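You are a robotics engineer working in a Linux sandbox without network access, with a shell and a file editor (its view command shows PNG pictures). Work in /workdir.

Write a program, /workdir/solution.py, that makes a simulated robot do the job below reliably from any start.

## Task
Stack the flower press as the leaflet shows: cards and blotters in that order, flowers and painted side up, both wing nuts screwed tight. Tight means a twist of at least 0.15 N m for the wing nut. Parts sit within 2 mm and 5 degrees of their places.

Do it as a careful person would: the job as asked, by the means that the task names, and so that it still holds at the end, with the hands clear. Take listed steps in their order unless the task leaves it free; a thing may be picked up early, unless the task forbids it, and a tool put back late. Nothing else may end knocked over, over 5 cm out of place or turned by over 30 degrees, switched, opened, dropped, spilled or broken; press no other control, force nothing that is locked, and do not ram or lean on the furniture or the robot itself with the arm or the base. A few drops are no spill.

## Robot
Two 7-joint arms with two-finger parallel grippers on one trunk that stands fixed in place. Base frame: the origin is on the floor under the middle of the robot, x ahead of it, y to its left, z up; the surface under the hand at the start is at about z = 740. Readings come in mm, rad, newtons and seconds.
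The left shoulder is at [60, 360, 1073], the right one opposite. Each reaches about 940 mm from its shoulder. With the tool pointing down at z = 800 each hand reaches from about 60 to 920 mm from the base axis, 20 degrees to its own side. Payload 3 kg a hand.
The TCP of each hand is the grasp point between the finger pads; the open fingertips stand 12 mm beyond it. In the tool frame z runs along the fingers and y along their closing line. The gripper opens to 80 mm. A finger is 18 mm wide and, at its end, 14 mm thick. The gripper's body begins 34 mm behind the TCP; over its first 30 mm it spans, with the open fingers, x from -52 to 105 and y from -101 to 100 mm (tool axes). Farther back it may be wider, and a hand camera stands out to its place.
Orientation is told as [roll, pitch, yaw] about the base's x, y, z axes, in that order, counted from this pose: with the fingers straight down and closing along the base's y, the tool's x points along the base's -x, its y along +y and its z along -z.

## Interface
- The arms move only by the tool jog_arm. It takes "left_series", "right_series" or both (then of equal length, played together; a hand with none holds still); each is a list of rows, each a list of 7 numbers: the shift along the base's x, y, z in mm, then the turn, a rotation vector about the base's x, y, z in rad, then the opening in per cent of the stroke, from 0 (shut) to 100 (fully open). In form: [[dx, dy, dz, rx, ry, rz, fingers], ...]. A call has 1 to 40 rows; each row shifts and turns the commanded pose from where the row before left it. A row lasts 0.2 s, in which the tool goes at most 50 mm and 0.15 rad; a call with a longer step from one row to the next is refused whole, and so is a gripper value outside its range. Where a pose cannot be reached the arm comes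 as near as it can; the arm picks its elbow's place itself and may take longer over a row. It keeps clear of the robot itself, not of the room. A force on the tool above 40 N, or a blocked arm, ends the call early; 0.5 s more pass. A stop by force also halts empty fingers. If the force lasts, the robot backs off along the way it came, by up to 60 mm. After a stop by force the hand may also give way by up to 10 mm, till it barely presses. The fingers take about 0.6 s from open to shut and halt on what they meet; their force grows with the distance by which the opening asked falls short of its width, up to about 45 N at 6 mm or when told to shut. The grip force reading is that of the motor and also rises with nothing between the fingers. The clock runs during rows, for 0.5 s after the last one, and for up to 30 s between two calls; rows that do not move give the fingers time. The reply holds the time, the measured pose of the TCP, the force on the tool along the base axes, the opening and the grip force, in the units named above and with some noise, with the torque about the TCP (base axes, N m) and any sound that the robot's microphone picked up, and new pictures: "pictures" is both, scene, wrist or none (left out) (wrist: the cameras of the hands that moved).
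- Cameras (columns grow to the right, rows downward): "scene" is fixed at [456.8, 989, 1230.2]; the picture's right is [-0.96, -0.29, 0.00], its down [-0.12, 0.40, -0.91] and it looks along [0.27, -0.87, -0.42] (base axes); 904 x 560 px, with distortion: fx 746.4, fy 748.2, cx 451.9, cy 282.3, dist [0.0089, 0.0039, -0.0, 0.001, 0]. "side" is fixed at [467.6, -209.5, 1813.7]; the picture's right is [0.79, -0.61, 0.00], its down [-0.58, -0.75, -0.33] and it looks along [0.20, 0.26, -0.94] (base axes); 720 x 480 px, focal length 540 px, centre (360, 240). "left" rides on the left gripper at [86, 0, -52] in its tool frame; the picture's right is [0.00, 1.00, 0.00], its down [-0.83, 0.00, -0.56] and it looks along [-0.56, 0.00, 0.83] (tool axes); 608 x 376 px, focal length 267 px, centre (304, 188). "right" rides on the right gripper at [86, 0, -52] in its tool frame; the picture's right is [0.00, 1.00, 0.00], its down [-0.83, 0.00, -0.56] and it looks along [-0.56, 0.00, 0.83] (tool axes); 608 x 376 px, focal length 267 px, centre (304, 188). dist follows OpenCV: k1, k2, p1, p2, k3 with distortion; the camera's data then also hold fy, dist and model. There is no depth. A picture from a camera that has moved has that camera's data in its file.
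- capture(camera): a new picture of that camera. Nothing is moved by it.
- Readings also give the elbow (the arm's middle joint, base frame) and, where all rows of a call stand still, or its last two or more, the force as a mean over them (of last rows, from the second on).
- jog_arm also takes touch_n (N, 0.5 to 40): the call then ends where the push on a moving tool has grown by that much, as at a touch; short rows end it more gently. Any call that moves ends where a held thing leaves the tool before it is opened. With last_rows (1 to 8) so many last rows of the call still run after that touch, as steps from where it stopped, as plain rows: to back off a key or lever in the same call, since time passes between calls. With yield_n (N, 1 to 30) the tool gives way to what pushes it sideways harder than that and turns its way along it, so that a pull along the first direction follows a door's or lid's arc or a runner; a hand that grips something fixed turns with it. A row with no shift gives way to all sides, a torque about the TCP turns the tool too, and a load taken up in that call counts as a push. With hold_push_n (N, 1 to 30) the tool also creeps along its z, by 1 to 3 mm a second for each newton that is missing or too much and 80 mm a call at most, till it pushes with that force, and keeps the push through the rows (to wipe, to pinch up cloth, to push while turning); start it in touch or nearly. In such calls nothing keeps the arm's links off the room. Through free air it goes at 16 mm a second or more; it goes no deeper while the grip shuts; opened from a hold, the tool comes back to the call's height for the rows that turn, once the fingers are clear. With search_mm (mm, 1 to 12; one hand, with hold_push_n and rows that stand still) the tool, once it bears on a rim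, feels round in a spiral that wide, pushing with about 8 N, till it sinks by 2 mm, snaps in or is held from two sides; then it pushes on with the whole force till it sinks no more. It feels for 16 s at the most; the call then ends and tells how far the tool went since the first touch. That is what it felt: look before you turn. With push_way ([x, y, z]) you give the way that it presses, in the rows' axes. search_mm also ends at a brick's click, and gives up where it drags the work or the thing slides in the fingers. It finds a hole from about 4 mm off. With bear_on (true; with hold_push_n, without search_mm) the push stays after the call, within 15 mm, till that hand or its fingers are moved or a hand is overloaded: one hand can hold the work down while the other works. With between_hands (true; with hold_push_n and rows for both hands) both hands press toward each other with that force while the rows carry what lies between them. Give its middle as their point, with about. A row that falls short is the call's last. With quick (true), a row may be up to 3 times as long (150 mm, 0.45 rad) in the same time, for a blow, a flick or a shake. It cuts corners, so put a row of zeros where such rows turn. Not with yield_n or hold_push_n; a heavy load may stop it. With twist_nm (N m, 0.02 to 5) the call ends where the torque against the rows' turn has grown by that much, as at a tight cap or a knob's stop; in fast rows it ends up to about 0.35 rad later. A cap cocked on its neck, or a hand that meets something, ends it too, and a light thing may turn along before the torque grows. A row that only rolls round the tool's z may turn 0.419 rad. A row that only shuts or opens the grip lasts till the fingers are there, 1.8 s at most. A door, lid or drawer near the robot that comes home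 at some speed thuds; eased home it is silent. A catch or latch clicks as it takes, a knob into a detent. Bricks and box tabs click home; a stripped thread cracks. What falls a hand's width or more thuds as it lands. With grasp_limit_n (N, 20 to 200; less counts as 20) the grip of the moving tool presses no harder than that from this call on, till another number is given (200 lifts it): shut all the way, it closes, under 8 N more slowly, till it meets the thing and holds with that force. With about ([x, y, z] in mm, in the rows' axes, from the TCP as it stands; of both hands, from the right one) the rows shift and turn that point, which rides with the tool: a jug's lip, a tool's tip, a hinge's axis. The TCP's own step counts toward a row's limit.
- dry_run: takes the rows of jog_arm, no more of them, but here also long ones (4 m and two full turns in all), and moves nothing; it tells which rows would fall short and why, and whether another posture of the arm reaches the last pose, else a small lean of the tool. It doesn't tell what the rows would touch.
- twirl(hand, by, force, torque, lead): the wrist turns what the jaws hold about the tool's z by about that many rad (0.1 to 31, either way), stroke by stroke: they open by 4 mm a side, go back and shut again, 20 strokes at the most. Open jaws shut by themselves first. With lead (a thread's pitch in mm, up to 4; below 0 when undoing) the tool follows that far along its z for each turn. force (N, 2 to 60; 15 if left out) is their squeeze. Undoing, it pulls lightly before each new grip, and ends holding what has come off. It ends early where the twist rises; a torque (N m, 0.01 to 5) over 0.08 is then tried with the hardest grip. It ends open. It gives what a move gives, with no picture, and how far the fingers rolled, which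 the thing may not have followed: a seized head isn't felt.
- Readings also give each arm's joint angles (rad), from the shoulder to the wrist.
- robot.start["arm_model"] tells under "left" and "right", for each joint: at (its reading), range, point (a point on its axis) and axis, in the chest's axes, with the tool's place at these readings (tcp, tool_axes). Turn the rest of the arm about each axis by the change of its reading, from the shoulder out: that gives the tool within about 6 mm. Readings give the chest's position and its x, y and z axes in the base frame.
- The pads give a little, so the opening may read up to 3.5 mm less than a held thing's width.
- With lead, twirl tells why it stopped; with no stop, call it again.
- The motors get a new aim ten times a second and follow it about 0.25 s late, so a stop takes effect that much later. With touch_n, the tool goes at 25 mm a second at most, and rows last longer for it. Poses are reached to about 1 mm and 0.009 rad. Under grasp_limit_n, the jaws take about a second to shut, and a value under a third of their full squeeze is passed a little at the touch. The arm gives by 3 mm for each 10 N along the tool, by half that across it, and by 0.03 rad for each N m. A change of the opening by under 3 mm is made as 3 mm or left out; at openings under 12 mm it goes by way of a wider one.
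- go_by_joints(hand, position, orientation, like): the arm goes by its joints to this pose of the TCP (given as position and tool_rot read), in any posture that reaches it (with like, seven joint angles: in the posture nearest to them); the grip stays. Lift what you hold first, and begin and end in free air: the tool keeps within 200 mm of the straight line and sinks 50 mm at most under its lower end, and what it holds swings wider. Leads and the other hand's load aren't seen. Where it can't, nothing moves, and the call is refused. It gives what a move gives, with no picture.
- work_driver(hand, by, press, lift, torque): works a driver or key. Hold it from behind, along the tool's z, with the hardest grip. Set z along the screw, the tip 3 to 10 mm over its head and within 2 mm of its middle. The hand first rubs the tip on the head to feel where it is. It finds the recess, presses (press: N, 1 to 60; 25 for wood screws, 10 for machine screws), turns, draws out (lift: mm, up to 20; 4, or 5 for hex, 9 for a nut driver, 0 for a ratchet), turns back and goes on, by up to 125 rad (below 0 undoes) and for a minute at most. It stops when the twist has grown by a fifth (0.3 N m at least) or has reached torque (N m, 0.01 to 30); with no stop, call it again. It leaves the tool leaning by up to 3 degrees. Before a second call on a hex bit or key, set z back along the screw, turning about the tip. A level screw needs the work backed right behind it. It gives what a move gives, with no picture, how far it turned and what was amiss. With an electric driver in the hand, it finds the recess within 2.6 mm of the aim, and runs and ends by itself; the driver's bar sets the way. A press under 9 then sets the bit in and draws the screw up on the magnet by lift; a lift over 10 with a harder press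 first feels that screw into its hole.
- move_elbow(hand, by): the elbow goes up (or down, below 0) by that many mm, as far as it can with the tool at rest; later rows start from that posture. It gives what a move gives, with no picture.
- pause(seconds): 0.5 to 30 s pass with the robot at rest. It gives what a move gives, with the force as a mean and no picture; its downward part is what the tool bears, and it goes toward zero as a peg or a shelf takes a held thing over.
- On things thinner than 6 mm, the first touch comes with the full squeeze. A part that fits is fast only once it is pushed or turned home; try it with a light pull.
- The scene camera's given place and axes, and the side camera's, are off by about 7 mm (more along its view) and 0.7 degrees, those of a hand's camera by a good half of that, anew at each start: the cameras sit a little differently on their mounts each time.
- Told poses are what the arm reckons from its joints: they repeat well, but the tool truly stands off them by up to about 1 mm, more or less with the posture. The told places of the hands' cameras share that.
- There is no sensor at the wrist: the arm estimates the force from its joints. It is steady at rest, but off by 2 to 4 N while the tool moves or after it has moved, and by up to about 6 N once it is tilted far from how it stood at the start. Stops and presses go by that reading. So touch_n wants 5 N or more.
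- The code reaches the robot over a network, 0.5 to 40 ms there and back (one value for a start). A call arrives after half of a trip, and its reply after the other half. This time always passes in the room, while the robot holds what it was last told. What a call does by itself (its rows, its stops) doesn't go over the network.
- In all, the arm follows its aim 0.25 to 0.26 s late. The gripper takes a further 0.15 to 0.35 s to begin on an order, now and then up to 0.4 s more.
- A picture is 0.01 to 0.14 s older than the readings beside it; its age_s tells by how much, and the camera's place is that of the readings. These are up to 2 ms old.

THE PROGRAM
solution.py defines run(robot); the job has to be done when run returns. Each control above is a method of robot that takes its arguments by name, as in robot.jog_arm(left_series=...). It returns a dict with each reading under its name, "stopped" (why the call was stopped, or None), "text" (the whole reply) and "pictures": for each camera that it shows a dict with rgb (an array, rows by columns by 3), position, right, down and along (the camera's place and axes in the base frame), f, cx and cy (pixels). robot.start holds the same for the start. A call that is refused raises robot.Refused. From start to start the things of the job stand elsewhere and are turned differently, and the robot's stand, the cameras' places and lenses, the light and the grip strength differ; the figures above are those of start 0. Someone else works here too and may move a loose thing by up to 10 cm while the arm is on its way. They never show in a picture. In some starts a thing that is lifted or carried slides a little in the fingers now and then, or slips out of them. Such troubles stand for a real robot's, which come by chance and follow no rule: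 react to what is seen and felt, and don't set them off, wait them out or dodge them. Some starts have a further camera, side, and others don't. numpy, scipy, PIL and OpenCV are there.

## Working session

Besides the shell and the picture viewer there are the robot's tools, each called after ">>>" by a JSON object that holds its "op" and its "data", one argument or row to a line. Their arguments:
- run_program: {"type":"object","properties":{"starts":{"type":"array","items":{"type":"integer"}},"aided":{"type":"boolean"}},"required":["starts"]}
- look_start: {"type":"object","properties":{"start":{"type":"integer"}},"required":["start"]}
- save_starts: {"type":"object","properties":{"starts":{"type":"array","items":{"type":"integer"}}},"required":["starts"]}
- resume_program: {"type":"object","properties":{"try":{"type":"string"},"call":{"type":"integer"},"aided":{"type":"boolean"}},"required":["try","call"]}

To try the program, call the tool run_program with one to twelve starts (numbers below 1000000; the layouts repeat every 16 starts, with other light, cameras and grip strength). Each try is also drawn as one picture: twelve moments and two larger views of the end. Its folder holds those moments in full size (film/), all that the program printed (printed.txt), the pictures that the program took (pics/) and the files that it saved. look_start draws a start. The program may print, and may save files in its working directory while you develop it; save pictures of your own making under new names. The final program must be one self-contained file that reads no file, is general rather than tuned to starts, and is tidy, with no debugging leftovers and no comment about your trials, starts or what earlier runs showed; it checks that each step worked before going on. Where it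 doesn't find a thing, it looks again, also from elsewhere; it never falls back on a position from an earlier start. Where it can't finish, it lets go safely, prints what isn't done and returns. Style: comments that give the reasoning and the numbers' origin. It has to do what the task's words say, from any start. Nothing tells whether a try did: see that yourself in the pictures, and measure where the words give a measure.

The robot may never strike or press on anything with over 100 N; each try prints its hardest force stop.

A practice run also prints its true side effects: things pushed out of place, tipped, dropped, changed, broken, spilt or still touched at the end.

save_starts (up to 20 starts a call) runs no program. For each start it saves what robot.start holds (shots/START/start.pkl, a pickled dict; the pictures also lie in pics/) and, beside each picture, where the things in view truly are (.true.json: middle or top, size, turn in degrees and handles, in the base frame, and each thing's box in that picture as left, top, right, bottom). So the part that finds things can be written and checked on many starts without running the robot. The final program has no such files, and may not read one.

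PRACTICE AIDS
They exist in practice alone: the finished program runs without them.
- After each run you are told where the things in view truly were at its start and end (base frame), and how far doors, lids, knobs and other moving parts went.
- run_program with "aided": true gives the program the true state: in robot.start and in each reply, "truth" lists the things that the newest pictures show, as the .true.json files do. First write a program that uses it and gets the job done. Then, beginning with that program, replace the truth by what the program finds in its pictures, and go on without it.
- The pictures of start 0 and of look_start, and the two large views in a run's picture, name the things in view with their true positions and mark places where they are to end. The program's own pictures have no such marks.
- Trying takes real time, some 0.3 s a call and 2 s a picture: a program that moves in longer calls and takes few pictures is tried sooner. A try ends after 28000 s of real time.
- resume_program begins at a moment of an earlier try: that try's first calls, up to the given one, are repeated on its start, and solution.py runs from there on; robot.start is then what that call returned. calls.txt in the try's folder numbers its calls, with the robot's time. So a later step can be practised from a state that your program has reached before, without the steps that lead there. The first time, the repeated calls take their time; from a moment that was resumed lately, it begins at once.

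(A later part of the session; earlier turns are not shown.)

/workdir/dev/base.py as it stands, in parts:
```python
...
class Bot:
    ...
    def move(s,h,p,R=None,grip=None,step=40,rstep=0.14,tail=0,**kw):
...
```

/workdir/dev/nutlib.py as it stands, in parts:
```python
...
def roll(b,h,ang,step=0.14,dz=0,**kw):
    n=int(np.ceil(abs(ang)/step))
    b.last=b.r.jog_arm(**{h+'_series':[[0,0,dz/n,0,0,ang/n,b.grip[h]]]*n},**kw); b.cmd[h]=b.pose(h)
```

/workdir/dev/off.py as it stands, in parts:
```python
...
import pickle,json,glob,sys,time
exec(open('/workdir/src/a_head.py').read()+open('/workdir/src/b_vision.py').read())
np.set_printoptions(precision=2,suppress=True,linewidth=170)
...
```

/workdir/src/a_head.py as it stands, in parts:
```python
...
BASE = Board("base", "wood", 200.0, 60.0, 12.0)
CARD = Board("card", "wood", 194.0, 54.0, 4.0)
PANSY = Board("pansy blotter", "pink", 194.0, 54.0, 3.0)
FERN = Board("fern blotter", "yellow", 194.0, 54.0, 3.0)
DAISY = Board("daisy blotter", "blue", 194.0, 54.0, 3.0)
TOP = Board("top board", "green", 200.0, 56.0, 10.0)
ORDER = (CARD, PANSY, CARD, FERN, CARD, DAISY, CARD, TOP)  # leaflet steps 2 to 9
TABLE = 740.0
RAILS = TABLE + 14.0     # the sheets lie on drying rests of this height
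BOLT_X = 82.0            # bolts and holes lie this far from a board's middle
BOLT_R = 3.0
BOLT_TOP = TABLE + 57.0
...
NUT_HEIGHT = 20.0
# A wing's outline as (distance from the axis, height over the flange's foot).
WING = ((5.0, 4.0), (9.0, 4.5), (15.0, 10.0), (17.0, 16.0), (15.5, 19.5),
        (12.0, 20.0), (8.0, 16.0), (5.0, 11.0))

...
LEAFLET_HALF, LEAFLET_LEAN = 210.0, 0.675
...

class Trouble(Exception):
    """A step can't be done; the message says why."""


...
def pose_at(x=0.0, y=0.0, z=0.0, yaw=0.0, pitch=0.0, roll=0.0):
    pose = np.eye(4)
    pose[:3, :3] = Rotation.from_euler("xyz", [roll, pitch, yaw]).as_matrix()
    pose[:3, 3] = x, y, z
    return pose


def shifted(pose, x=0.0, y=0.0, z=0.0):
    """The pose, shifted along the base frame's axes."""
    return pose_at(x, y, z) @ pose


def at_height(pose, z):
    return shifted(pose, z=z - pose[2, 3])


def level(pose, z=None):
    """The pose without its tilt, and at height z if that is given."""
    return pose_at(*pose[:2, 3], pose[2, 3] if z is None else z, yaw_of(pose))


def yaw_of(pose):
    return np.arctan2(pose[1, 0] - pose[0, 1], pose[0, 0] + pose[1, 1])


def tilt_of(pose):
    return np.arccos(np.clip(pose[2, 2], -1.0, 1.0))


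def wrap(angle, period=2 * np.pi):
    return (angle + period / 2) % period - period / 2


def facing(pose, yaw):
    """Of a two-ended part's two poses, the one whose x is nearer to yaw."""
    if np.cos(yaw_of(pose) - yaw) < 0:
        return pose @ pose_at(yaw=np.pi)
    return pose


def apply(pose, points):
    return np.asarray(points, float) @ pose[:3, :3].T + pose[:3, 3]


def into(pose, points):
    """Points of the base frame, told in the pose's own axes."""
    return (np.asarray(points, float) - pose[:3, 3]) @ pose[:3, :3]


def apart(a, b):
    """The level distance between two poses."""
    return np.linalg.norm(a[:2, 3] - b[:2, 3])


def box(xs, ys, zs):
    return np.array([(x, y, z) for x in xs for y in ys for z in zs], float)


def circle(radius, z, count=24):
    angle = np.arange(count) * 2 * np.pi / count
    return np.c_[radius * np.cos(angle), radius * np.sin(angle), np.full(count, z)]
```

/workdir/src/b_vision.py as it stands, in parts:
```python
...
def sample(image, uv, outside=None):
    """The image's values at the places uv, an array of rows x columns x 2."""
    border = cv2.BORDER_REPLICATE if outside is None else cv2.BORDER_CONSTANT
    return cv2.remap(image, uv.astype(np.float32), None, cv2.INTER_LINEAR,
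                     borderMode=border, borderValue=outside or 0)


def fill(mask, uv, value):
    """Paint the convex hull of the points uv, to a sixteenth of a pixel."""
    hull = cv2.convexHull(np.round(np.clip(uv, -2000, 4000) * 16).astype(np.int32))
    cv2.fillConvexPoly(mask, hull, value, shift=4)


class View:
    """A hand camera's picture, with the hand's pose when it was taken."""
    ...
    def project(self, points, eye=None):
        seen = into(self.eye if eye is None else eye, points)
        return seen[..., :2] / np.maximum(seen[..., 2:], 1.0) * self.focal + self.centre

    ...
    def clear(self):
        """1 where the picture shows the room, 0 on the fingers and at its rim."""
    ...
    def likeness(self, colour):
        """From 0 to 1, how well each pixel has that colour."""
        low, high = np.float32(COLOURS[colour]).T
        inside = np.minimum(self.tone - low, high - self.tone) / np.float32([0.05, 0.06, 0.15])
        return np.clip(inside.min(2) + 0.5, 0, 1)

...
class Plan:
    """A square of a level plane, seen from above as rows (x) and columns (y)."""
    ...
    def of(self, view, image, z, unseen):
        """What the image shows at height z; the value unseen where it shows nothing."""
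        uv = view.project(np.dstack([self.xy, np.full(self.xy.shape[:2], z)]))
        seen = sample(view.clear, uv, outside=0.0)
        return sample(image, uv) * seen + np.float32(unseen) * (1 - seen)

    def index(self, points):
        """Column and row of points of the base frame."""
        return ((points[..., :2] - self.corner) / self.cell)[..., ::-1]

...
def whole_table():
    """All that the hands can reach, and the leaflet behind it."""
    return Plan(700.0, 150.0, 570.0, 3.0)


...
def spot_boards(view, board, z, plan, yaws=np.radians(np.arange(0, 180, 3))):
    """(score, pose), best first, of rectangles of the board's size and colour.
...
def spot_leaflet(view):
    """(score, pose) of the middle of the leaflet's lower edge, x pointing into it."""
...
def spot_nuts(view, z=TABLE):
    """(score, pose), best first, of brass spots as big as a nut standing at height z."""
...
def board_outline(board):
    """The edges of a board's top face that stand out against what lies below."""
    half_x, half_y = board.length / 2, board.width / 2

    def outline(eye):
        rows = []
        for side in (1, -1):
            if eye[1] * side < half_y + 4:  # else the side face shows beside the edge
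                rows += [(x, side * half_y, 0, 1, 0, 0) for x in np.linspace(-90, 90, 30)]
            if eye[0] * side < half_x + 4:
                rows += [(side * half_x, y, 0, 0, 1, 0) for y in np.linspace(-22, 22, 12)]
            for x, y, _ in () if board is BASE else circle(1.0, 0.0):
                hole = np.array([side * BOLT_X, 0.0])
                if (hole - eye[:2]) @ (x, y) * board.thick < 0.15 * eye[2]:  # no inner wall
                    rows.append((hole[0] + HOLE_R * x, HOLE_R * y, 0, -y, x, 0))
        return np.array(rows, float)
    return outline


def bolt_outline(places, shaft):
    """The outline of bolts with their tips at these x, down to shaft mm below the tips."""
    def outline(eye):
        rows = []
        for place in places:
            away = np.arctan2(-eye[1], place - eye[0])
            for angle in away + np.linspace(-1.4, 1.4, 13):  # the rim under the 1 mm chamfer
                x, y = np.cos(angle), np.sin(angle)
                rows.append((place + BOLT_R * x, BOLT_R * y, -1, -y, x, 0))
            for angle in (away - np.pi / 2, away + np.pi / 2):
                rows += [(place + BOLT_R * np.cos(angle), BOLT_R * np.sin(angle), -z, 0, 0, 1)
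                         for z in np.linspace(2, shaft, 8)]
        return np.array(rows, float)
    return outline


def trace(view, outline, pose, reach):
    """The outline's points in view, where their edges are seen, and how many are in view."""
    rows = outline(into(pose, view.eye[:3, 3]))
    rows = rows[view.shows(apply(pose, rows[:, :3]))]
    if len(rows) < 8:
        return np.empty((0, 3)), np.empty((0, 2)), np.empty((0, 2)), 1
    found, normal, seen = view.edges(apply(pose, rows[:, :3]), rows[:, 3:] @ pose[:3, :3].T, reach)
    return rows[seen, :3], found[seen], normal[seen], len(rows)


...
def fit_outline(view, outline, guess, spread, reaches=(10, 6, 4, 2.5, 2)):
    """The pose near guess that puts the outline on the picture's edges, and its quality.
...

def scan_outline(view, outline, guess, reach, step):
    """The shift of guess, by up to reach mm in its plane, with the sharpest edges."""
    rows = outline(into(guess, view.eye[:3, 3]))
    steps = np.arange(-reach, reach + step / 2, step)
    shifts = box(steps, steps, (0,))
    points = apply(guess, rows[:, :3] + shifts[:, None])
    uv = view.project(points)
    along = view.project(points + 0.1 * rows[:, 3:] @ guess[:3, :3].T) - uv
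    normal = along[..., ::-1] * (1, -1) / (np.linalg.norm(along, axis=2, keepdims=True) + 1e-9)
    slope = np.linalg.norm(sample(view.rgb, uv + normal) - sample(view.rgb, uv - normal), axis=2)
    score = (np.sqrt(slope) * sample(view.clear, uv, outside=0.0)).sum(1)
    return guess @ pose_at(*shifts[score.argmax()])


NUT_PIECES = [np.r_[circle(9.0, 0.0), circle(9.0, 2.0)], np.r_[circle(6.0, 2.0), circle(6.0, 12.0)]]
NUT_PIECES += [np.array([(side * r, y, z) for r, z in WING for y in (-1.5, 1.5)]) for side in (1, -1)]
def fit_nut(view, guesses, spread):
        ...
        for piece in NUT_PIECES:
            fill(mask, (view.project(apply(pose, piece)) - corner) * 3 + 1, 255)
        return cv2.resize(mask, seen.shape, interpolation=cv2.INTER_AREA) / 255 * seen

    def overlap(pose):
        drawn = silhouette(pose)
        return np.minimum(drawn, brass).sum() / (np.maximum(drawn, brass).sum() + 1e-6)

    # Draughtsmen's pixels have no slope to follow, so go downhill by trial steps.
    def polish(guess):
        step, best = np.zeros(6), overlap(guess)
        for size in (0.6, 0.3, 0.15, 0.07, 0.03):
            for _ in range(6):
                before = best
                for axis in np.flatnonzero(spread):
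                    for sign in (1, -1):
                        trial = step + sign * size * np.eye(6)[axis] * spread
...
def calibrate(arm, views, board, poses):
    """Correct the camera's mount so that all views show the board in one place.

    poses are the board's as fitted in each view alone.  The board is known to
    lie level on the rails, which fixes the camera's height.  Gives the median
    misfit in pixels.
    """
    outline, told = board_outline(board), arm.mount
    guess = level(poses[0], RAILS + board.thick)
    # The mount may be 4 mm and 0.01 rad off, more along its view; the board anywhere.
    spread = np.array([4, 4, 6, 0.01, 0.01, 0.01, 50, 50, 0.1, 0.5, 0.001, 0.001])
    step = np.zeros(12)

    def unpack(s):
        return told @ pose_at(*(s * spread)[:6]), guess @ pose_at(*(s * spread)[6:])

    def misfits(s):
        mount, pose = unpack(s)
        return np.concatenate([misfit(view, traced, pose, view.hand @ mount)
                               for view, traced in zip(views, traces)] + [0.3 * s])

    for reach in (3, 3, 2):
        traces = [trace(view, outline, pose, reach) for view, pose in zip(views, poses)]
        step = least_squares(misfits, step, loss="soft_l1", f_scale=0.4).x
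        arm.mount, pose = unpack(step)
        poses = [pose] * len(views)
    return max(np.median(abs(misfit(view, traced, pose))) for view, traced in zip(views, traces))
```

```bash
cd /workdir; python3 - <<'E'
import re
s=open('src/a_head.py').read()
s=s.replace('''WING = ((5.0, 4.0), (9.0, 4.5), (15.0, 10.0), (17.0, 16.0), (15.5, 19.5),
        (12.0, 20.0), (8.0, 16.0), (5.0, 11.0))''','''WING = ((4.6, 4.4), (10.3, 3.5), (15.3, 10.3), (15.9, 15.8), (14.8, 18.7),
        (13.2, 18.6), (9.5, 14.5), (7.5, 11.0))''')
s=s.replace('''class Trouble(Exception):
    """A step can't be done; the message says why."""
''','''class Mishap(Exception):
    """A step went wrong in a way that a fresh look and a new try may mend."""


class Trouble(Exception):
    """A step can't be done; the message says why."""
''')
open('src/a_head.py','w').write(s)
s=open('src/b_vision.py').read()
s=s.replace('''    half_x, half_y = board.length / 2, board.width / 2
''','''    half_x, half_y = board.length / 2, board.width / 2
    z = -0.7 if board.thick > 5 else 0.0  # the wooden boards' edges are eased
''').replace("[(x, side * half_y, 0, 1","[(x, side * half_y, z, 1").replace("[(side * half_x, y, 0, 0","[(side * half_x, y, z, 0")
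a=s.index('def bolt_outline'); b=s.index('def trace(')
s=s[:a]+'''def bolt_outline(shaft):
    """A bolt's outline from its tip down by shaft mm, with the flat inside its chamfer."""
    def outline(eye):
        away = np.arctan2(-eye[1], -eye[0])
        rows = []
        if np.hypot(*eye[:2]) < eye[2]:  # seen from the side, the flat is too thin to tell
            rows += [(1.95 * x, 1.95 * y, 0, -y, x, 0) for x, y, _ in circle(1.0, 0.0)]
        radius = BOLT_R - 0.15  # the thread's valleys make it look that much thinner
        for angle in away + np.linspace(-1.4, 1.4, 13):
            x, y = np.cos(angle), np.sin(angle)
            rows.append((radius * x, radius * y, -1, -y, x, 0))
        for angle in (away - np.pi / 2, away + np.pi / 2):
            rows += [(radius * np.cos(angle), radius * np.sin(angle), -z, 0, 0, 1)
                     for z in np.linspace(2, shaft, 8)]
        return np.array(rows, float)
    return outline


'''+s[b:]
a=s.index('def scan_outline'); b=s.index('NUT_PIECES = ')
s=s[:a]+'''def scan_bolt(view, guess, shaft, reach_x, reach_y):
    """The place of a bolt's tip within reach of the pose guess, by its sharpest outline."""
    rows = bolt_outline(shaft)(into(guess, view.eye[:3, 3]))
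    shifts = box(*(np.arange(-reach, reach + 0.05, 0.1) for reach in (reach_x, reach_y)), (0,))
    points = apply(guess, rows[:, :3] + shifts[:, None])
    uv = view.project(points)
    along = view.project(points + 0.1 * rows[:, 3:] @ guess[:3, :3].T) - uv
    normal = along[..., ::-1] * (1, -1) / (np.linalg.norm(along, axis=2, keepdims=True) + 1e-9)
    slope = np.linalg.norm(sample(view.rgb, uv + normal) - sample(view.rgb, uv - normal), axis=2)
    score = (np.sqrt(slope) * sample(view.clear, uv, outside=0.0)).sum(1)
    return apply(guess, shifts[score.argmax()])


'''+s[b:]
s=s.replace("NUT_PIECES = [np.r_[circle(9.0, 0.0), circle(9.0, 2.0)], np.r_[circle(6.0, 2.0), circle(6.0, 12.0)]]","NUT_PIECES = [np.r_[circle(8.8, 0.0), circle(8.8, 2.5)], np.r_[circle(5.9, 2.0), circle(5.9, 11.0)]]")
s=s.replace("for reach in (3, 3, 2):\n        traces","for reach in (3, 10, 6, 3, 2):\n        traces").replace('step = least_squares(misfits, step, loss="soft_l1", f_scale=0.4).x','step = least_squares(misfits, step, loss="soft_l1", f_scale=max(0.4, reach / 8)).x')
s=s.replace("# Draughtsmen's pixels have no slope to follow, so go downhill by trial steps.","# A drawn silhouette changes in jumps, so trial steps serve better than slopes.")
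open('src/b_vision.py','w').write(s)
E
cat > src/c_arm.py <<'E'
# ------------------------------------------------------------------- the arms

TIPS = 12.0         # the fingertips stand this far below the TCP
TRAVEL_Z = 835.0    # here they pass 6 mm over a nut that sits on top of a bolt
ROW_S = 0.2
# With the tool upright the arm is stretched out when its wrist, 210 mm above
# the TCP, is about 805 mm from the shoulder; some bend is kept for steadiness.
REACH = 790.0
# The hand as boxes (lowest corner, highest corner): its body, and its camera.
HAND_BOXES = (((-45, -103, 33), (54, 103, 130)), ((-108, -40, 39), (-45, 40, 130)))


class Arm:
    """One arm with its hand and camera.  replies[-1] is the robot's latest reply."""

    def __init__(self, robot, replies, side):
        self.robot, self.replies, self.side = robot, replies, side
        self.sign = 1 if side == "left" else -1
        self.shoulder = np.array([60.0, 360.0 * self.sign, 1073.0])
        self.opening = self.width  # as last asked; 0 while gripping
        picture, eye = robot.start["pictures"][side], np.eye(4)
        axes = np.array([picture["right"], picture["down"], picture["along"]]).T
        eye[:3, :3], eye[:3, 3] = Rotation.from_matrix(axes).as_matrix(), picture["position"]
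        self.mount = np.linalg.inv(self.pose) @ eye

    def read(self, name):
        return self.replies[-1][f"{self.side}_{name}"]

    @property
    def pose(self):
        return pose_at(*self.read("position"), *self.read("tool_rot")[::-1])

    @property
    def width(self):
        return self.read("grip_width")

    @property
    def twist(self):
        return self.read("wrist_torque")[2]

    # What the arm can do where.

    def bearing(self, pose):
        return np.arctan2(pose[1, 3] - self.shoulder[1], pose[0, 3] - self.shoulder[0])

    def mid_yaw(self, pose):
        """The yaw at which the wrist is in the middle of its range of 2 x 164 degrees."""
        return self.bearing(pose) - self.sign * np.pi / 4

    def handy(self, pose):
        """Of a part's two poses, the one that the wrist takes more easily."""
        return facing(pose, self.mid_yaw(pose))

    def stretch(self, pose):
        return np.linalg.norm(apply(pose, (0, 0, 210)) - self.shoulder)

    def reaches(self, pose, spare=0.0):
        return (self.stretch(pose) + spare <= REACH
                and abs(wrap(yaw_of(pose) - self.mid_yaw(pose))) < np.radians(150))

    def pulled_in(self, pose):
        """The pose, drawn level toward the shoulder till it is within reach."""
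        bearing = self.bearing(pose)
        while self.stretch(pose) > REACH:
            pose = shifted(pose, -5 * np.cos(bearing), -5 * np.sin(bearing))
        return pose

    # Moving.

    def jog(self, rows, **options):
        """Play rows of (shift, turn) with the present opening.  Says why they stopped early."""
        series = [[*map(float, row), min(self.opening / 0.8, 100.0)] for row in rows]
        for first in range(0, len(series), 40):
            reply = self.robot.jog_arm(**{f"{self.side}_series": series[first:first + 40]}, **options)
            self.replies[:] = [reply]
            if reply["stopped"]:
                if "left the tool" in reply["stopped"]:
                    raise Mishap("it slipped out of the fingers")
                return reply["stopped"]
        return None

    def rows_to(self, target, speed, spin=0.7):
        """Straight rows from the measured pose to target, the yaw going by the wrist's middle."""
        ends = []
        for pose in (self.pose, target):
            yaw = self.mid_yaw(pose) + wrap(yaw_of(pose) - self.mid_yaw(pose))
            lean = Rotation.from_matrix(pose[:3, :3] @ pose_at(yaw=-yaw)[:3, :3]).as_rotvec()
            ends.append(np.r_[pose[:3, 3], lean, yaw])
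        way = ends[1] - ends[0]
        turn = np.linalg.norm(way[3:6]) + abs(way[6])
        count = int(max(np.linalg.norm(way[:3]) / speed, turn / spin) / ROW_S) + 1
        path = np.linspace(*ends, count + 1)
        turns = Rotation.from_rotvec(path[:, 3:6]) * Rotation.from_rotvec(path[:, 6:] * (0, 0, 1))
        return np.c_[np.diff(path[:, :3], axis=0), (turns[1:] * turns[:-1].inv()).as_rotvec()]

    def off(self, target):
        """How far the hand is from target; a turn counts as at 80 mm from the TCP."""
        error = np.linalg.inv(self.pose) @ target
        return max(np.linalg.norm(error[:3, 3]), 80 * Rotation.from_matrix(error[:3, :3]).magnitude())

    def go(self, target, speed=220.0, within=3.0):
        """Go through free air and come to rest there.

        An arm may fall short without saying so, and lands about 1 mm off
        anyway, so the readings are checked and the rest is made up.
        """
        for _ in range(4):
            stopped = self.jog(np.r_[self.rows_to(target, speed), np.zeros((1, 6))])
            if stopped:
                raise Mishap(f"the {self.side} arm was stopped: {stopped}")
            if self.off(target) < within:
                return
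        if self.off(target) > 3.0:
            raise Mishap(f"the {self.side} arm can't get there")

    def feel(self, target, speed=12.0, force=6.0):
        """Go slowly toward target; says whether something was touched on the way."""
        return bool(self.jog(self.rows_to(target, speed), touch_n=force))

    def grip(self, force):
        self.opening = 0.0
        self.jog(np.zeros((3, 6)), grasp_limit_n=force)

    def open(self, opening):
        self.opening = min(opening, 80.0)
        self.jog(np.zeros((3, 6)))

    def rise(self, z=TRAVEL_Z, speed=100.0):
        if self.pose[2, 3] < z - 3:
            self.go(at_height(self.pose, z), speed)

    def look(self):
        return View(self, self.robot.capture(camera=self.side)["pictures"][self.side])


def hand_points(pose):
    """Points on the underside of the hand's body and camera."""
    return apply(pose, np.concatenate([
        box(np.linspace(low[0], high[0], 5), np.linspace(low[1], high[1], 9), (low[2], low[2] + 30))
        for low, high in HAND_BOXES]))


def hand_gap(pose, points):
    """How far the hand's body and camera stay from the points; 0 if they meet one."""
    local = into(pose, points)
    return min(np.linalg.norm(local - local.clip(low, high), axis=1).min() for low, high in HAND_BOXES)


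def finger_points(pose, opening):
    """Points under both fingertips, which are 18 mm wide and 14 mm thick."""
    across = opening / 2 + np.array([0, 7, 14])
    return apply(pose, box((-9, 0, 9), np.r_[across, -across], (-TIPS,)))


E
cat > src/d_job.py <<'E'
# -------------------------------------------------------------------- the job

# How far a guess may be off, in a part's x, y, z, yaw, pitch and roll.
LYING = np.array([4, 4, 1.0, 0.04, 0.004, 0.004])    # level, at a known height
ANYHOW = np.array([6, 6, 8.0, 0.06, 0.08, 0.08])     # after a fall
IN_HAND = np.array([4, 0.6, 3.0, 0.01, 0.06, 0.01])  # the jaws leave only x, z and pitch free

NUT_GRIP = 17.0     # the TCP's height over a nut's foot: the pads span the boss and the wings
NUT_OPENING = 48.0  # clears the wings, which span 34 mm
TRIES = 7


class Job:
    def __init__(self, robot):
        replies = [robot.start]
        self.left, self.right = self.arms = [Arm(robot, replies, side) for side in ("left", "right")]
        self.busy = None      # the arm that is out over the table
        self.table = None     # the outline of the table's top
        self.leaflet = None
        self.press = None     # the base's pose, taken at the height of the bolts' tips
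        self.sheets = []      # [board, pose] of the parts still to be stacked
        self.nuts = []        # where the loose nuts were seen last
        self.stack = [BASE]
        self.tight = []       # the bolts, as +1 or -1 along the press, that are done

    def run(self):
        self.survey()
        self.retry("bring the base within reach", self.settle_base)
        for board in ORDER:
            self.lay(board)
        for end in (1, -1):
            self.fit_wing_nut(end)

    def retry(self, what, step, *arguments):
        for _ in range(TRIES):
            try:
                return step(*arguments)
            except Mishap as why:
                print(f"Trying again to {what}: {why}.")
                self.let_go()
        raise Trouble(f"could not {what}")

    # ---- moving about

    def use(self, arm):
        """Only one hand is over the table at a time; the other waits at its side."""
        if self.busy not in (arm, None):
            self.park(self.busy)
        self.busy = arm

    def park(self, arm):
        self.travel(arm, pose_at(430, 480 * arm.sign, 980, -arm.sign * np.pi / 2))

    def travel(self, arm, target, speed=220.0, within=3.0):
        """Go to a pose over the table without passing over the parts' tops or the leaflet."""
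        low = min(target[2, 3], TRAVEL_Z)
        arm.rise(low)
        # A hand turning with a sheet in it sweeps 150 mm; sideways moves keep that much room.
        if self.leaflet is not None and arm.off(target) > 40:
            for pose in (arm.pose, target):
                over = into(self.leaflet, pose[:3, 3])[0] + 150 - (pose[2, 3] - TABLE) * LEAFLET_LEAN
                if over > 15:
                    arm.go(shifted(pose, *-over * self.leaflet[:2, 0]), speed, within=10)
        arm.go(target, speed, within)

    def let_go(self):
        """After a mishap: set down what may still be held, open and get clear."""
        arm = self.busy
        if arm.opening == 0 and arm.width > 5 and arm.pose[2, 3] > TABLE + 30:
            arm.feel(at_height(arm.pose, TABLE + 18), speed=20)
        arm.open(arm.width + 14)
        arm.rise()

    @property
    def stack_top(self):
        # The blotters settle to 2.8 mm.
        return TABLE + sum(2.8 if board.thick == 3 else board.thick for board in self.stack)

    def bolt(self, end):
        return self.press @ pose_at(end * BOLT_X)

    def in_leaflet(self, points, margin):
        """Which points are behind the leaflet's face, or within margin of it."""
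        local = into(self.leaflet, points)
        return ((local[..., 0] + margin > local[..., 2] * LEAFLET_LEAN)
                & (abs(local[..., 1]) < LEAFLET_HALF + margin))

    def hand_fits(self, pose):
        """Whether the hand's body and camera stay off the table, the leaflet and the press."""
        points = hand_points(pose)
        press = np.r_[box((-BOLT_X, BOLT_X), (0,), (0, -10, -20, -30, -40)),
                      box(np.linspace(-100, 100, 11), (-30, 30), (self.stack_top - BOLT_TOP,))]
        for end in self.tight:
            press = np.r_[press, circle(17, self.stack_top + NUT_HEIGHT - BOLT_TOP, 8) + (end * BOLT_X, 0, 0)]
        return (points[:, 2].min() > TABLE + 20 and not self.in_leaflet(points, 8).any()
                and hand_gap(pose, apply(self.press, press)) > 4)

    def on_table(self, pose, margin=0.0):
        return (cv2.pointPolygonTest(self.table, tuple(map(float, pose[:2, 3])), True) > margin
                and not (self.leaflet is not None and self.in_leaflet(at_height(pose, TABLE)[:3, 3], 0)))

    def nearest_arm(self, pose):
        return min(self.arms, key=lambda arm: arm.stretch(level(pose)))

    # ---- the first look round

    def survey(self):
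        for arm in self.arms:
            arm.opening = 80.0
            arm.go(pose_at(500, 50 + 270 * arm.sign, 1050))
        views = [arm.look() for arm in self.arms]
        self.take_stock(views)
        self.park(self.right)
        for arm in self.arms:
            self.retry(f"calibrate the {arm.side} camera", self.calibrate_camera, arm)
        # Now that the cameras are true, the same pictures tell the places better.
        self.take_stock(views)
        for arm, x, y in ((self.right, 620, 0), (self.left, 620, 250), (self.left, 450, 450)):
            if len(self.sheets) == len(ORDER) and self.press is not None and self.leaflet is not None:
                break
            views.append(self.look_down(arm, x, y))
            self.take_stock(views)
        if self.press is None or self.leaflet is None:
            raise Trouble("could not find the base and the leaflet")

    def look_down(self, arm, x, y, z=1030.0):
        self.use(arm)
        arm.opening = 80.0
        self.travel(arm, arm.pulled_in(pose_at(x, y, z)))
        return arm.look()

    def take_stock(self, views):
        plan = whole_table()
        bare = self.bare_table(views, plan)
        _, labels, stats, _ = cv2.connectedComponentsWithStats(bare)
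        top = labels == 1 + stats[1:, cv2.CC_STAT_AREA].argmax()
        self.table = cv2.convexHull(plan.xy[top].astype(np.float32))
        self.leaflet = None

        def best(board, count):
            spots = [(score, view, pose) for view in views
                     for score, pose in spot_boards(view, board, RAILS + board.thick, plan)
                     if score > 0.47 and self.on_table(pose, 10)]
            kept = []
            for _, view, pose in sorted(spots, key=lambda spot: -spot[0]):
                if all((abs(into(other, pose[:3, 3])[:2]) > (150, 45)).any() for _, other in kept):
                    kept.append((view, pose))
            return kept[:count]

        self.sheets = [[board, pose] for board in (PANSY, FERN, DAISY, TOP) for _, pose in best(board, 1)]
        # The top board is as green as the leaflet's drawings, so it is ruled out first.
        leaflets = [(score, pose) for view in views for score, pose in spot_leaflet(view)
                    if not any(abs(into(pose, sheet[:3, 3])[1]) < LEAFLET_HALF + 40
                               and into(pose, sheet[:3, 3])[0] > -25 for _, sheet in self.sheets)]
        if leaflets:
            self.leaflet = max(leaflets, key=lambda spot: spot[0])[1]
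        wood = best(CARD, 5)
        if wood:
            wood.sort(key=lambda spot: cardness(*spot))
            self.press = level(wood[0][1], BOLT_TOP) if cardness(*wood[0]) < 0.5 else None
            self.sheets += [[CARD, pose] for _, pose in wood[self.press is not None:]]
        spots = sorted((spot for view in views for spot in spot_nuts(view)), key=lambda spot: -spot[0])
        self.nuts = self.loose_nuts(pose for _, pose in spots)[:2]

    def bare_table(self, views, plan):
        """1 where a view shows the bare table top and no view shows anything else."""
        seen = np.array([plan.of(view, view.likeness("table"), TABLE, unseen=np.nan * 0 + 0.5)
                         for view in views])
        bare = np.uint8((seen.max(0) > 0.6) & (seen.min(0) > 0.3))
        return cv2.morphologyEx(bare, cv2.MORPH_CLOSE, np.ones((3, 3)))  # drops specks

    def calibrate_camera(self, arm):
        """Look at one sheet from five poses.

        Turning the hand shows where the camera sits, changing the height shows
        how it is tilted, and shifting sideways shows how it is turned.
        """
        self.use(arm)
        # The sheets in the middle of this arm's range come first, the pale pansy last.
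        self.sheets.sort(key=lambda sheet: abs(arm.stretch(sheet[1]) - 600) + 300 * (sheet[0] is PANSY)
                         + 1000 * (self.nearest_arm(sheet[1]) is not arm))
        board, guess = self.sheets[0]
        guess, told, views, poses = arm.handy(guess), arm.mount, [], []
        across = arm.sign * np.pi / 2  # turned by this, the camera is between the sheet and the robot
        for x, z, yaw in ((-40, 880, 0), (-10, 800, 0), (-45, 850, across), (45, 850, across),
                          (20, 830, 2 * across)):
            self.travel(arm, level(guess, z) @ pose_at(x, yaw=yaw))
            views.append(arm.look())
            spots = spot_boards(views[-1], board, RAILS + board.thick, Plan(*guess[:2, 3], 150),
                                yaw_of(guess) + np.radians(np.arange(-12, 13, 2)))
            spots = [pose for _, pose in spots if apart(pose, guess) < 35]
            if not spots:
                self.sheets[0][1] = self.search(arm, board, guess)
                raise Mishap(f"the {board.name} is not where it was")
            poses.append(fit_outline(views[-1], board_outline(board), spots[0],
                                     np.array([4, 4, 6, 0.03, 0.015, 0.015]), (16, 10, 6, 3, 2))[0])
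            if len(poses) == 1:
                guess = poses[0]
        if calibrate(arm, views, board, poses) > 0.7:
            arm.mount = told
            raise Mishap("the views disagree")

    # ---- finding a board again

    def stand_off(self, arm):
        """The TCP's place along a board that brings the camera 15 mm short of the hole.

        So it sees the hole, and a bolt through it, even with the board in hand.
        """
        return pose_at(-BOLT_X - 15 - arm.mount[0, 3])

    def inspect(self, arm, board, guess):
        """Measure a board from straight above.  Gives its pose and the view, or None."""
        self.use(arm)
        arm.opening = board.width + 14
        for _ in range(3):
            guess = arm.handy(guess)
            self.travel(arm, arm.pulled_in(level(guess, TRAVEL_Z) @ self.stand_off(arm)))
            view = arm.look()
            pose, quality = measure_board(view, board, guess)
            if quality < 0.72:
                return None
            if apart(pose, guess) < 6 and abs(wrap(yaw_of(pose) - yaw_of(guess))) < 0.06:
                break
            guess = pose
        return pose, view

    def search(self, arm, board, near, wanted=lambda pose: True):
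        """Look for a board from high up, first round the place near, then all over."""
        x, y = near[:2, 3]
        for eye_x, eye_y in ((x - 70, y), (500, 50 + 250 * arm.sign), (600, 50), (500, 50 - 250 * arm.sign)):
            looker = arm if arm.stretch(pose_at(eye_x, eye_y, 1000)) < REACH + 60 else self.nearest_arm(pose_at(eye_x, eye_y))
            view = self.look_down(looker, eye_x, eye_y, 1000)
            # It may lie on the table, on a rest or on the press.
            spots = [(score - apart(pose, near) / 600, pose) for z in (745, 765, 790)
                     for score, pose in spot_boards(view, board, z, Plan(eye_x + 120, eye_y, 400, 3.0))
                     if self.on_table(pose, -20)]
            tried = []
            for _, guess in sorted(spots, key=lambda spot: -spot[0]):
                if len(tried) < 3 and all(apart(guess, other) > 30 for other in tried):
                    tried.append(guess)
                    inspector = arm if arm.reaches(arm.handy(level(guess))) else self.nearest_arm(guess)
                    found = self.inspect(inspector, board, guess)
                    if found and wanted(found[0]):
                        return found[0]
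        raise Mishap(f"the {board.name} is not to be seen")

    def measure_press(self, arm):
        """Find the press with this arm's own camera, from where it will lay a sheet.

        The arm's own errors are then the same in measuring and in laying.
        """
        top = self.stack[-1]

        def is_top(pose):
            return abs(pose[2, 3] - self.stack_top) < 1.8 and tilt_of(pose) < 0.025

        found = self.inspect(arm, top, at_height(self.press, self.stack_top))
        if not (found and is_top(found[0])):
            found = self.inspect(arm, top, self.search(arm, top, self.press, is_top))
        if not found:
            raise Mishap("the press is not to be seen")
        self.press = facing(locate_bolts(found[1], found[0], top), yaw_of(self.press))

    # ---- taking and putting down boards

    def take_board(self, arm, board, pose):
        """Grip a board by its long edges and lift it.  Gives its pose in the hand."""
        # The tips go 5 mm below the underside, so the board may slide a little and still be held.
        grasp = arm.handy(pose) @ self.stand_off(arm) @ pose_at(z=TIPS - 5 - board.thick)
        if board is BASE:  # in the middle, and high enough for the camera to pass over the bolt
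            grasp = level(arm.handy(pose), TABLE + 18)
        lowest = finger_points(grasp, board.width + 14)[:, 2].min()
        grasp = shifted(grasp, z=max(0.0, TABLE + 0.2 - lowest))
        arm.go(shifted(grasp, z=24), 120, within=0.8)
        arm.feel(grasp, speed=20)
        arm.grip(20)  # the lightest grip, so that a card doesn't buckle
        if abs(arm.width - board.width + 0.6) > 3:
            raise Mishap(f"the fingers missed the {board.name}")
        return np.linalg.inv(arm.pose) @ arm.handy(pose)

    def put_board(self, arm, board, place, held):
        """Put the board in hand down at the pose place."""
        hand = arm.handy(place) @ np.linalg.inv(held)
        self.travel(arm, at_height(hand, max(arm.pose[2, 3], hand[2, 3] + 10)), 120)
        arm.go(shifted(hand, z=8), 80)
        arm.feel(shifted(hand, z=0.5))
        arm.open(board.width + 14)
        arm.rise()

    def rake_in(self, arm, board, pose):
        """Draw a sheet that is out of reach nearer along its rails.

        Leaning outward, the open fingers get behind its far edge; two points
        keep it from turning.
        """
        outward = facing(level(pose) @ pose_at(yaw=np.pi / 2), arm.bearing(pose))
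        pull = 25.0
        while not arm.reaches(arm.handy(level(pose, RAILS) @ np.eye(4)) if False else
                              arm.handy(shifted(level(pose, RAILS), *-pull * outward[:2, 0])), spare=20):
            pull += 5
        for lean in np.radians(np.arange(15, 40, 2)):
            # The camera goes on the far, raised side.  The fingers' lowest corners end
            # 3 mm below the sheet, and 6 mm behind it where they pass its top.
            hand = outward @ pose_at(yaw=np.pi, pitch=lean)
            corner = apply(outward, (board.width / 2 + 6 + (board.thick + 3) * np.tan(lean), 0, -board.thick - 3))
            hand[:3, 3] = corner - hand[:3, :3] @ (9, 0, -TIPS)
            hand = self.within_wrist(arm, hand)
            if arm.stretch(hand) <= REACH and self.hand_fits(hand):
                break
        else:
            raise Trouble(f"the {board.name} is out of reach")
        arm.opening = 56.0  # the fingers stay between the rails
        self.travel(arm, at_height(hand, TRAVEL_Z))
        arm.go(shifted(hand, z=20), 100, within=1.5)
        arm.feel(hand, speed=20)
        arm.feel(shifted(arm.pose, *-(pull + 6) * outward[:2, 0]), speed=25, force=10)
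        arm.go(shifted(arm.pose, *5 * outward[:2, 0]), 30)
        arm.rise()
        return shifted(pose, *-pull * outward[:2, 0])

    # ---- the base

    def free_room(self, view, ignore=()):
        """A function that tells how far points are from anything but bare table."""
        plan = Plan(*apply(view.hand, (80, 0, 0))[:2], 420, 3.0)
        bare = self.bare_table([view], plan)
        for outline in ignore:
            fill(bare, plan.index(outline), 1)
        for board, pose in self.sheets:
            fill(bare, plan.index(apply(pose, box((-100, 100), (-28, 28), (0,)))), 0)
        bare[self.in_leaflet(np.dstack([plan.xy, np.full(bare.shape, TABLE)]), 0)] = 0
        room = cv2.distanceTransform(bare, cv2.DIST_L2, 5) * plan.cell

        def room_at(points):
            flat = plan.index(points).reshape(-1, points.shape[-2], 2)
            return sample(room, flat, outside=0.0).min(1).reshape(points.shape[:-2])
        return room_at

    def workable(self, press):
        """Whether both hands can lay sheets here, and a hand can spin on each bolt."""
        press = level(press, TABLE + 25)
        bolts = [press @ pose_at(end * BOLT_X) for end in (1, -1)]
        return (all(arm.stretch(press) < REACH - 14 for arm in self.arms)
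                and all(self.nearest_arm(bolt).stretch(bolt) < REACH - 20 for bolt in bolts)
                and not any(self.in_leaflet(at_height(bolt, BOLT_TOP + 35)[:3, 3], 130) for bolt in bolts))

    def settle_base(self):
        """Leave the base where it is if that will do; else shift it as little as will."""
        for _ in range(4):
            arm = self.nearest_arm(self.press)
            self.measure_press(arm)
            view = self.look_down(arm, self.press[0, 3] - 130, self.press[1, 3])
            room_at = self.free_room(view, [apply(self.press, box((-114, 114), (-42, 42), (0,)))])
            site = self.choose_site(room_at)
            if site is None:
                return
            self.measure_press(arm)
            held = self.take_board(arm, BASE, at_height(self.press, self.stack_top))
            arm.go(shifted(arm.pose, z=24), 60)  # clear of the nuts
            hand = facing(at_height(site, self.stack_top), yaw_of(arm.pose)) @ np.linalg.inv(held)
            arm.go(shifted(hand, z=24), 80)
            self.press = site
            arm.go(shifted(hand, z=8), 60)
            arm.feel(hand)
            arm.open(BASE.width + 14)
            arm.rise()
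        raise Trouble("found no good place for the base")

    def choose_site(self, room_at):
        """The nearest workable place with bare table round it; None if the base may stay."""
        rim = box(np.linspace(-100, 100, 11), (-30, 0, 30), (0,))
        fingers = box((-20, 0, 20), (-48, 48), (0,))
        if self.workable(self.press) and not any(
                (abs(into(self.press, nut[:3, 3])[:2]) < (40, 66)).all() for nut in self.nuts):
            return None
        steps = np.arange(-200, 201, 10.0)
        moves = sorted(box(steps, steps, np.radians(np.arange(-90, 91, 10))),
                       key=lambda move: np.hypot(*move[:2]) + 90 * abs(move[2]))
        for margin in (16, 8):
            for x, y, turn in moves:
                site = shifted(self.press, x, y) @ pose_at(yaw=turn)
                if (room_at(apply(site, rim)) > margin and room_at(apply(site, fingers)) > 4
                        and all(self.workable(shifted(site, *nudge)) for nudge in ((6, 6), (6, -6)))):
                    return site
        raise Trouble("found no free place for the base")

    # ---- the sheets

    def lay(self, board):
        choices = [sheet for sheet in self.sheets if sheet[0] is board]
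        if not choices:
            arm = self.left if board is CARD else self.right
            choices = [[board, self.retry(f"find the {board.name}", self.search, arm, board,
                                          pose_at(700, 50 + 300 * arm.sign), self.is_loose)]]
            self.sheets += choices
        sheet = min(choices, key=lambda sheet: sheet[1][0, 3])
        self.home, self.lost = sheet[1], None
        self.retry(f"lay the {board.name}", self.try_to_lay, sheet)
        self.sheets = [other for other in self.sheets if other is not sheet]
        self.stack.append(board)

    def is_loose(self, pose):
        """Whether a board is something else than the top of the stack."""
        return apart(pose, self.press) > 3 or pose[2, 3] > self.stack_top + 1.8

    def is_seated(self, board, pose):
        holes = into(self.press, apply(pose, [(-BOLT_X, 0, 0), (BOLT_X, 0, 0)]))
        return (np.hypot(abs(holes[:, 0]) - BOLT_X, holes[:, 1]).max() < 2.5 and tilt_of(pose) < 0.02
                and abs(pose[2, 3] - self.stack_top - board.thick) < 1.8)

    def locate_sheet(self, sheet):
        """Measure the sheet where it was, or wherever it has got to.  Gives the arm over it."""
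        board, guess = sheet
        arm = self.arm_for(board, guess)
        found = self.inspect(arm, board, guess)
        if not (found and self.is_loose(found[0])):
            guess = self.search(arm, board, guess, self.is_loose)
            arm = self.arm_for(board, guess)
            found = self.inspect(arm, board, guess)
        if not found:
            raise Mishap(f"the {board.name} can't be measured")
        sheet[1] = found[0]
        return arm

    def arm_for(self, board, pose):
        arm = self.left if board is CARD else self.right
        return arm if arm.stretch(level(pose)) < REACH - 10 else self.nearest_arm(pose)

    def try_to_lay(self, sheet):
        board = sheet[0]
        if self.lost:
            # The sheet has been in the hand, and may now hide the press or be on it.
            arm = self.locate_sheet(sheet)
            if self.is_seated(board, sheet[1]):
                return
            if apart(sheet[1], self.press) < 210 and sheet[1][2, 3] > TABLE + board.thick + 2 \
                    and apart(sheet[1], self.home) > 30:
                held = self.lift_sheet(arm, sheet)
                self.carry(arm, sheet, self.put_board, arm, board, self.home, held)
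                sheet[1] = self.home
            self.lost = False
        arm = self.arm_for(board, sheet[1])
        self.measure_press(arm)
        if self.locate_sheet(sheet) is not arm:
            raise Mishap(f"the {board.name} has moved")
        if not arm.reaches(arm.handy(level(sheet[1], RAILS)) @ self.stand_off(arm)):
            sheet[1] = self.rake_in(arm, board, sheet[1])
            self.locate_sheet(sheet)
        if tilt_of(sheet[1]) < 0.03 and abs(sheet[1][2, 3] - board.thick - RAILS) < 2:
            self.home = sheet[1]
        held = self.lift_sheet(arm, sheet)
        self.carry(arm, sheet, self.thread, arm, board, held)
        sheet[1] = at_height(self.press, self.stack_top + board.thick)
        found = self.inspect(arm, board, sheet[1])
        if not (found and self.is_seated(board, found[0])):
            raise Mishap(f"the {board.name} doesn't lie flat on the stack")

    def lift_sheet(self, arm, sheet):
        self.lost = True
        held = self.take_board(arm, *sheet)
        self.carry(arm, sheet, arm.rise, TRAVEL_Z - 12, 60)
        return held

    def carry(self, arm, sheet, step, *arguments):
        """Do a step with the sheet in hand; if it falls, it is to be looked for below."""
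        try:
            step(*arguments)
        except Mishap:
            if arm.opening == 0 and arm.width > 5:
                self.put_board(arm, sheet[0], self.home, np.linalg.inv(self.stand_off(arm)) @ pose_at(z=sheet[0].thick - 4))
                sheet[1] = self.home
            else:
                sheet[1] = level(arm.pose, RAILS + sheet[0].thick)
            raise

    def thread(self, arm, board, held):
        """Bring the held sheet's holes over the bolts, lower it down them and let it go."""
        press, outline = arm.handy(self.press), board_outline(board)

        def hand_for(underside, nudge=np.eye(4)):
            return at_height(press, underside + board.thick) @ nudge @ np.linalg.inv(held)

        self.travel(arm, at_height(hand_for(BOLT_TOP), TRAVEL_Z - 12), 150)
        # If it catches, the far hole, which can't be seen, is the likelier one to be off.
        for far, along in ((0, 0), (1.2, 0), (-1.2, 0), (0, 1), (0, -1)):
            nudge = pose_at(along, far / 2, yaw=far / (2 * BOLT_X))
            view = arm.look()
            held = np.linalg.inv(view.hand) @ measure_held(view, board, held)
            arm.go(hand_for(BOLT_TOP + 4, nudge), 60, within=0.3)
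            touched = arm.feel(shifted(arm.pose, z=-12 - 0.0), speed=8)
            view = arm.look()
            now, quality = fit_outline(view, outline, view.hand @ held, IN_HAND * (0.1, 1, 1, 1, 1, 1))
            # A hole that missed its bolt tips the sheet or pushes it up in the fingers.
            ends = apply(now, [(-BOLT_X, 0, -board.thick), (BOLT_X, 0, -board.thick)])
            if not touched and (ends[:, 2].max() < BOLT_TOP - 4 or quality < 0.5):
                break
            arm.go(shifted(arm.pose, z=18), 40)
        else:
            raise Mishap("its holes don't go over the bolts")
        # The fingers are as far apart as the sheets below are wide, so they stop above them.
        lowest = min(apply(arm.pose @ held, (0, 0, -board.thick))[2], arm.pose[2, 3] - TIPS)
        arm.feel(shifted(arm.pose, z=self.stack_top + 1.5 - lowest), speed=22, force=8)
        arm.open(board.width + 10)
        arm.rise()

E
grep -n "cardness\|measure_board\|locate_bolts\|measure_held\|within_wrist\|loose_nuts" src/d_job.py | wc -l
```

```text
7
```

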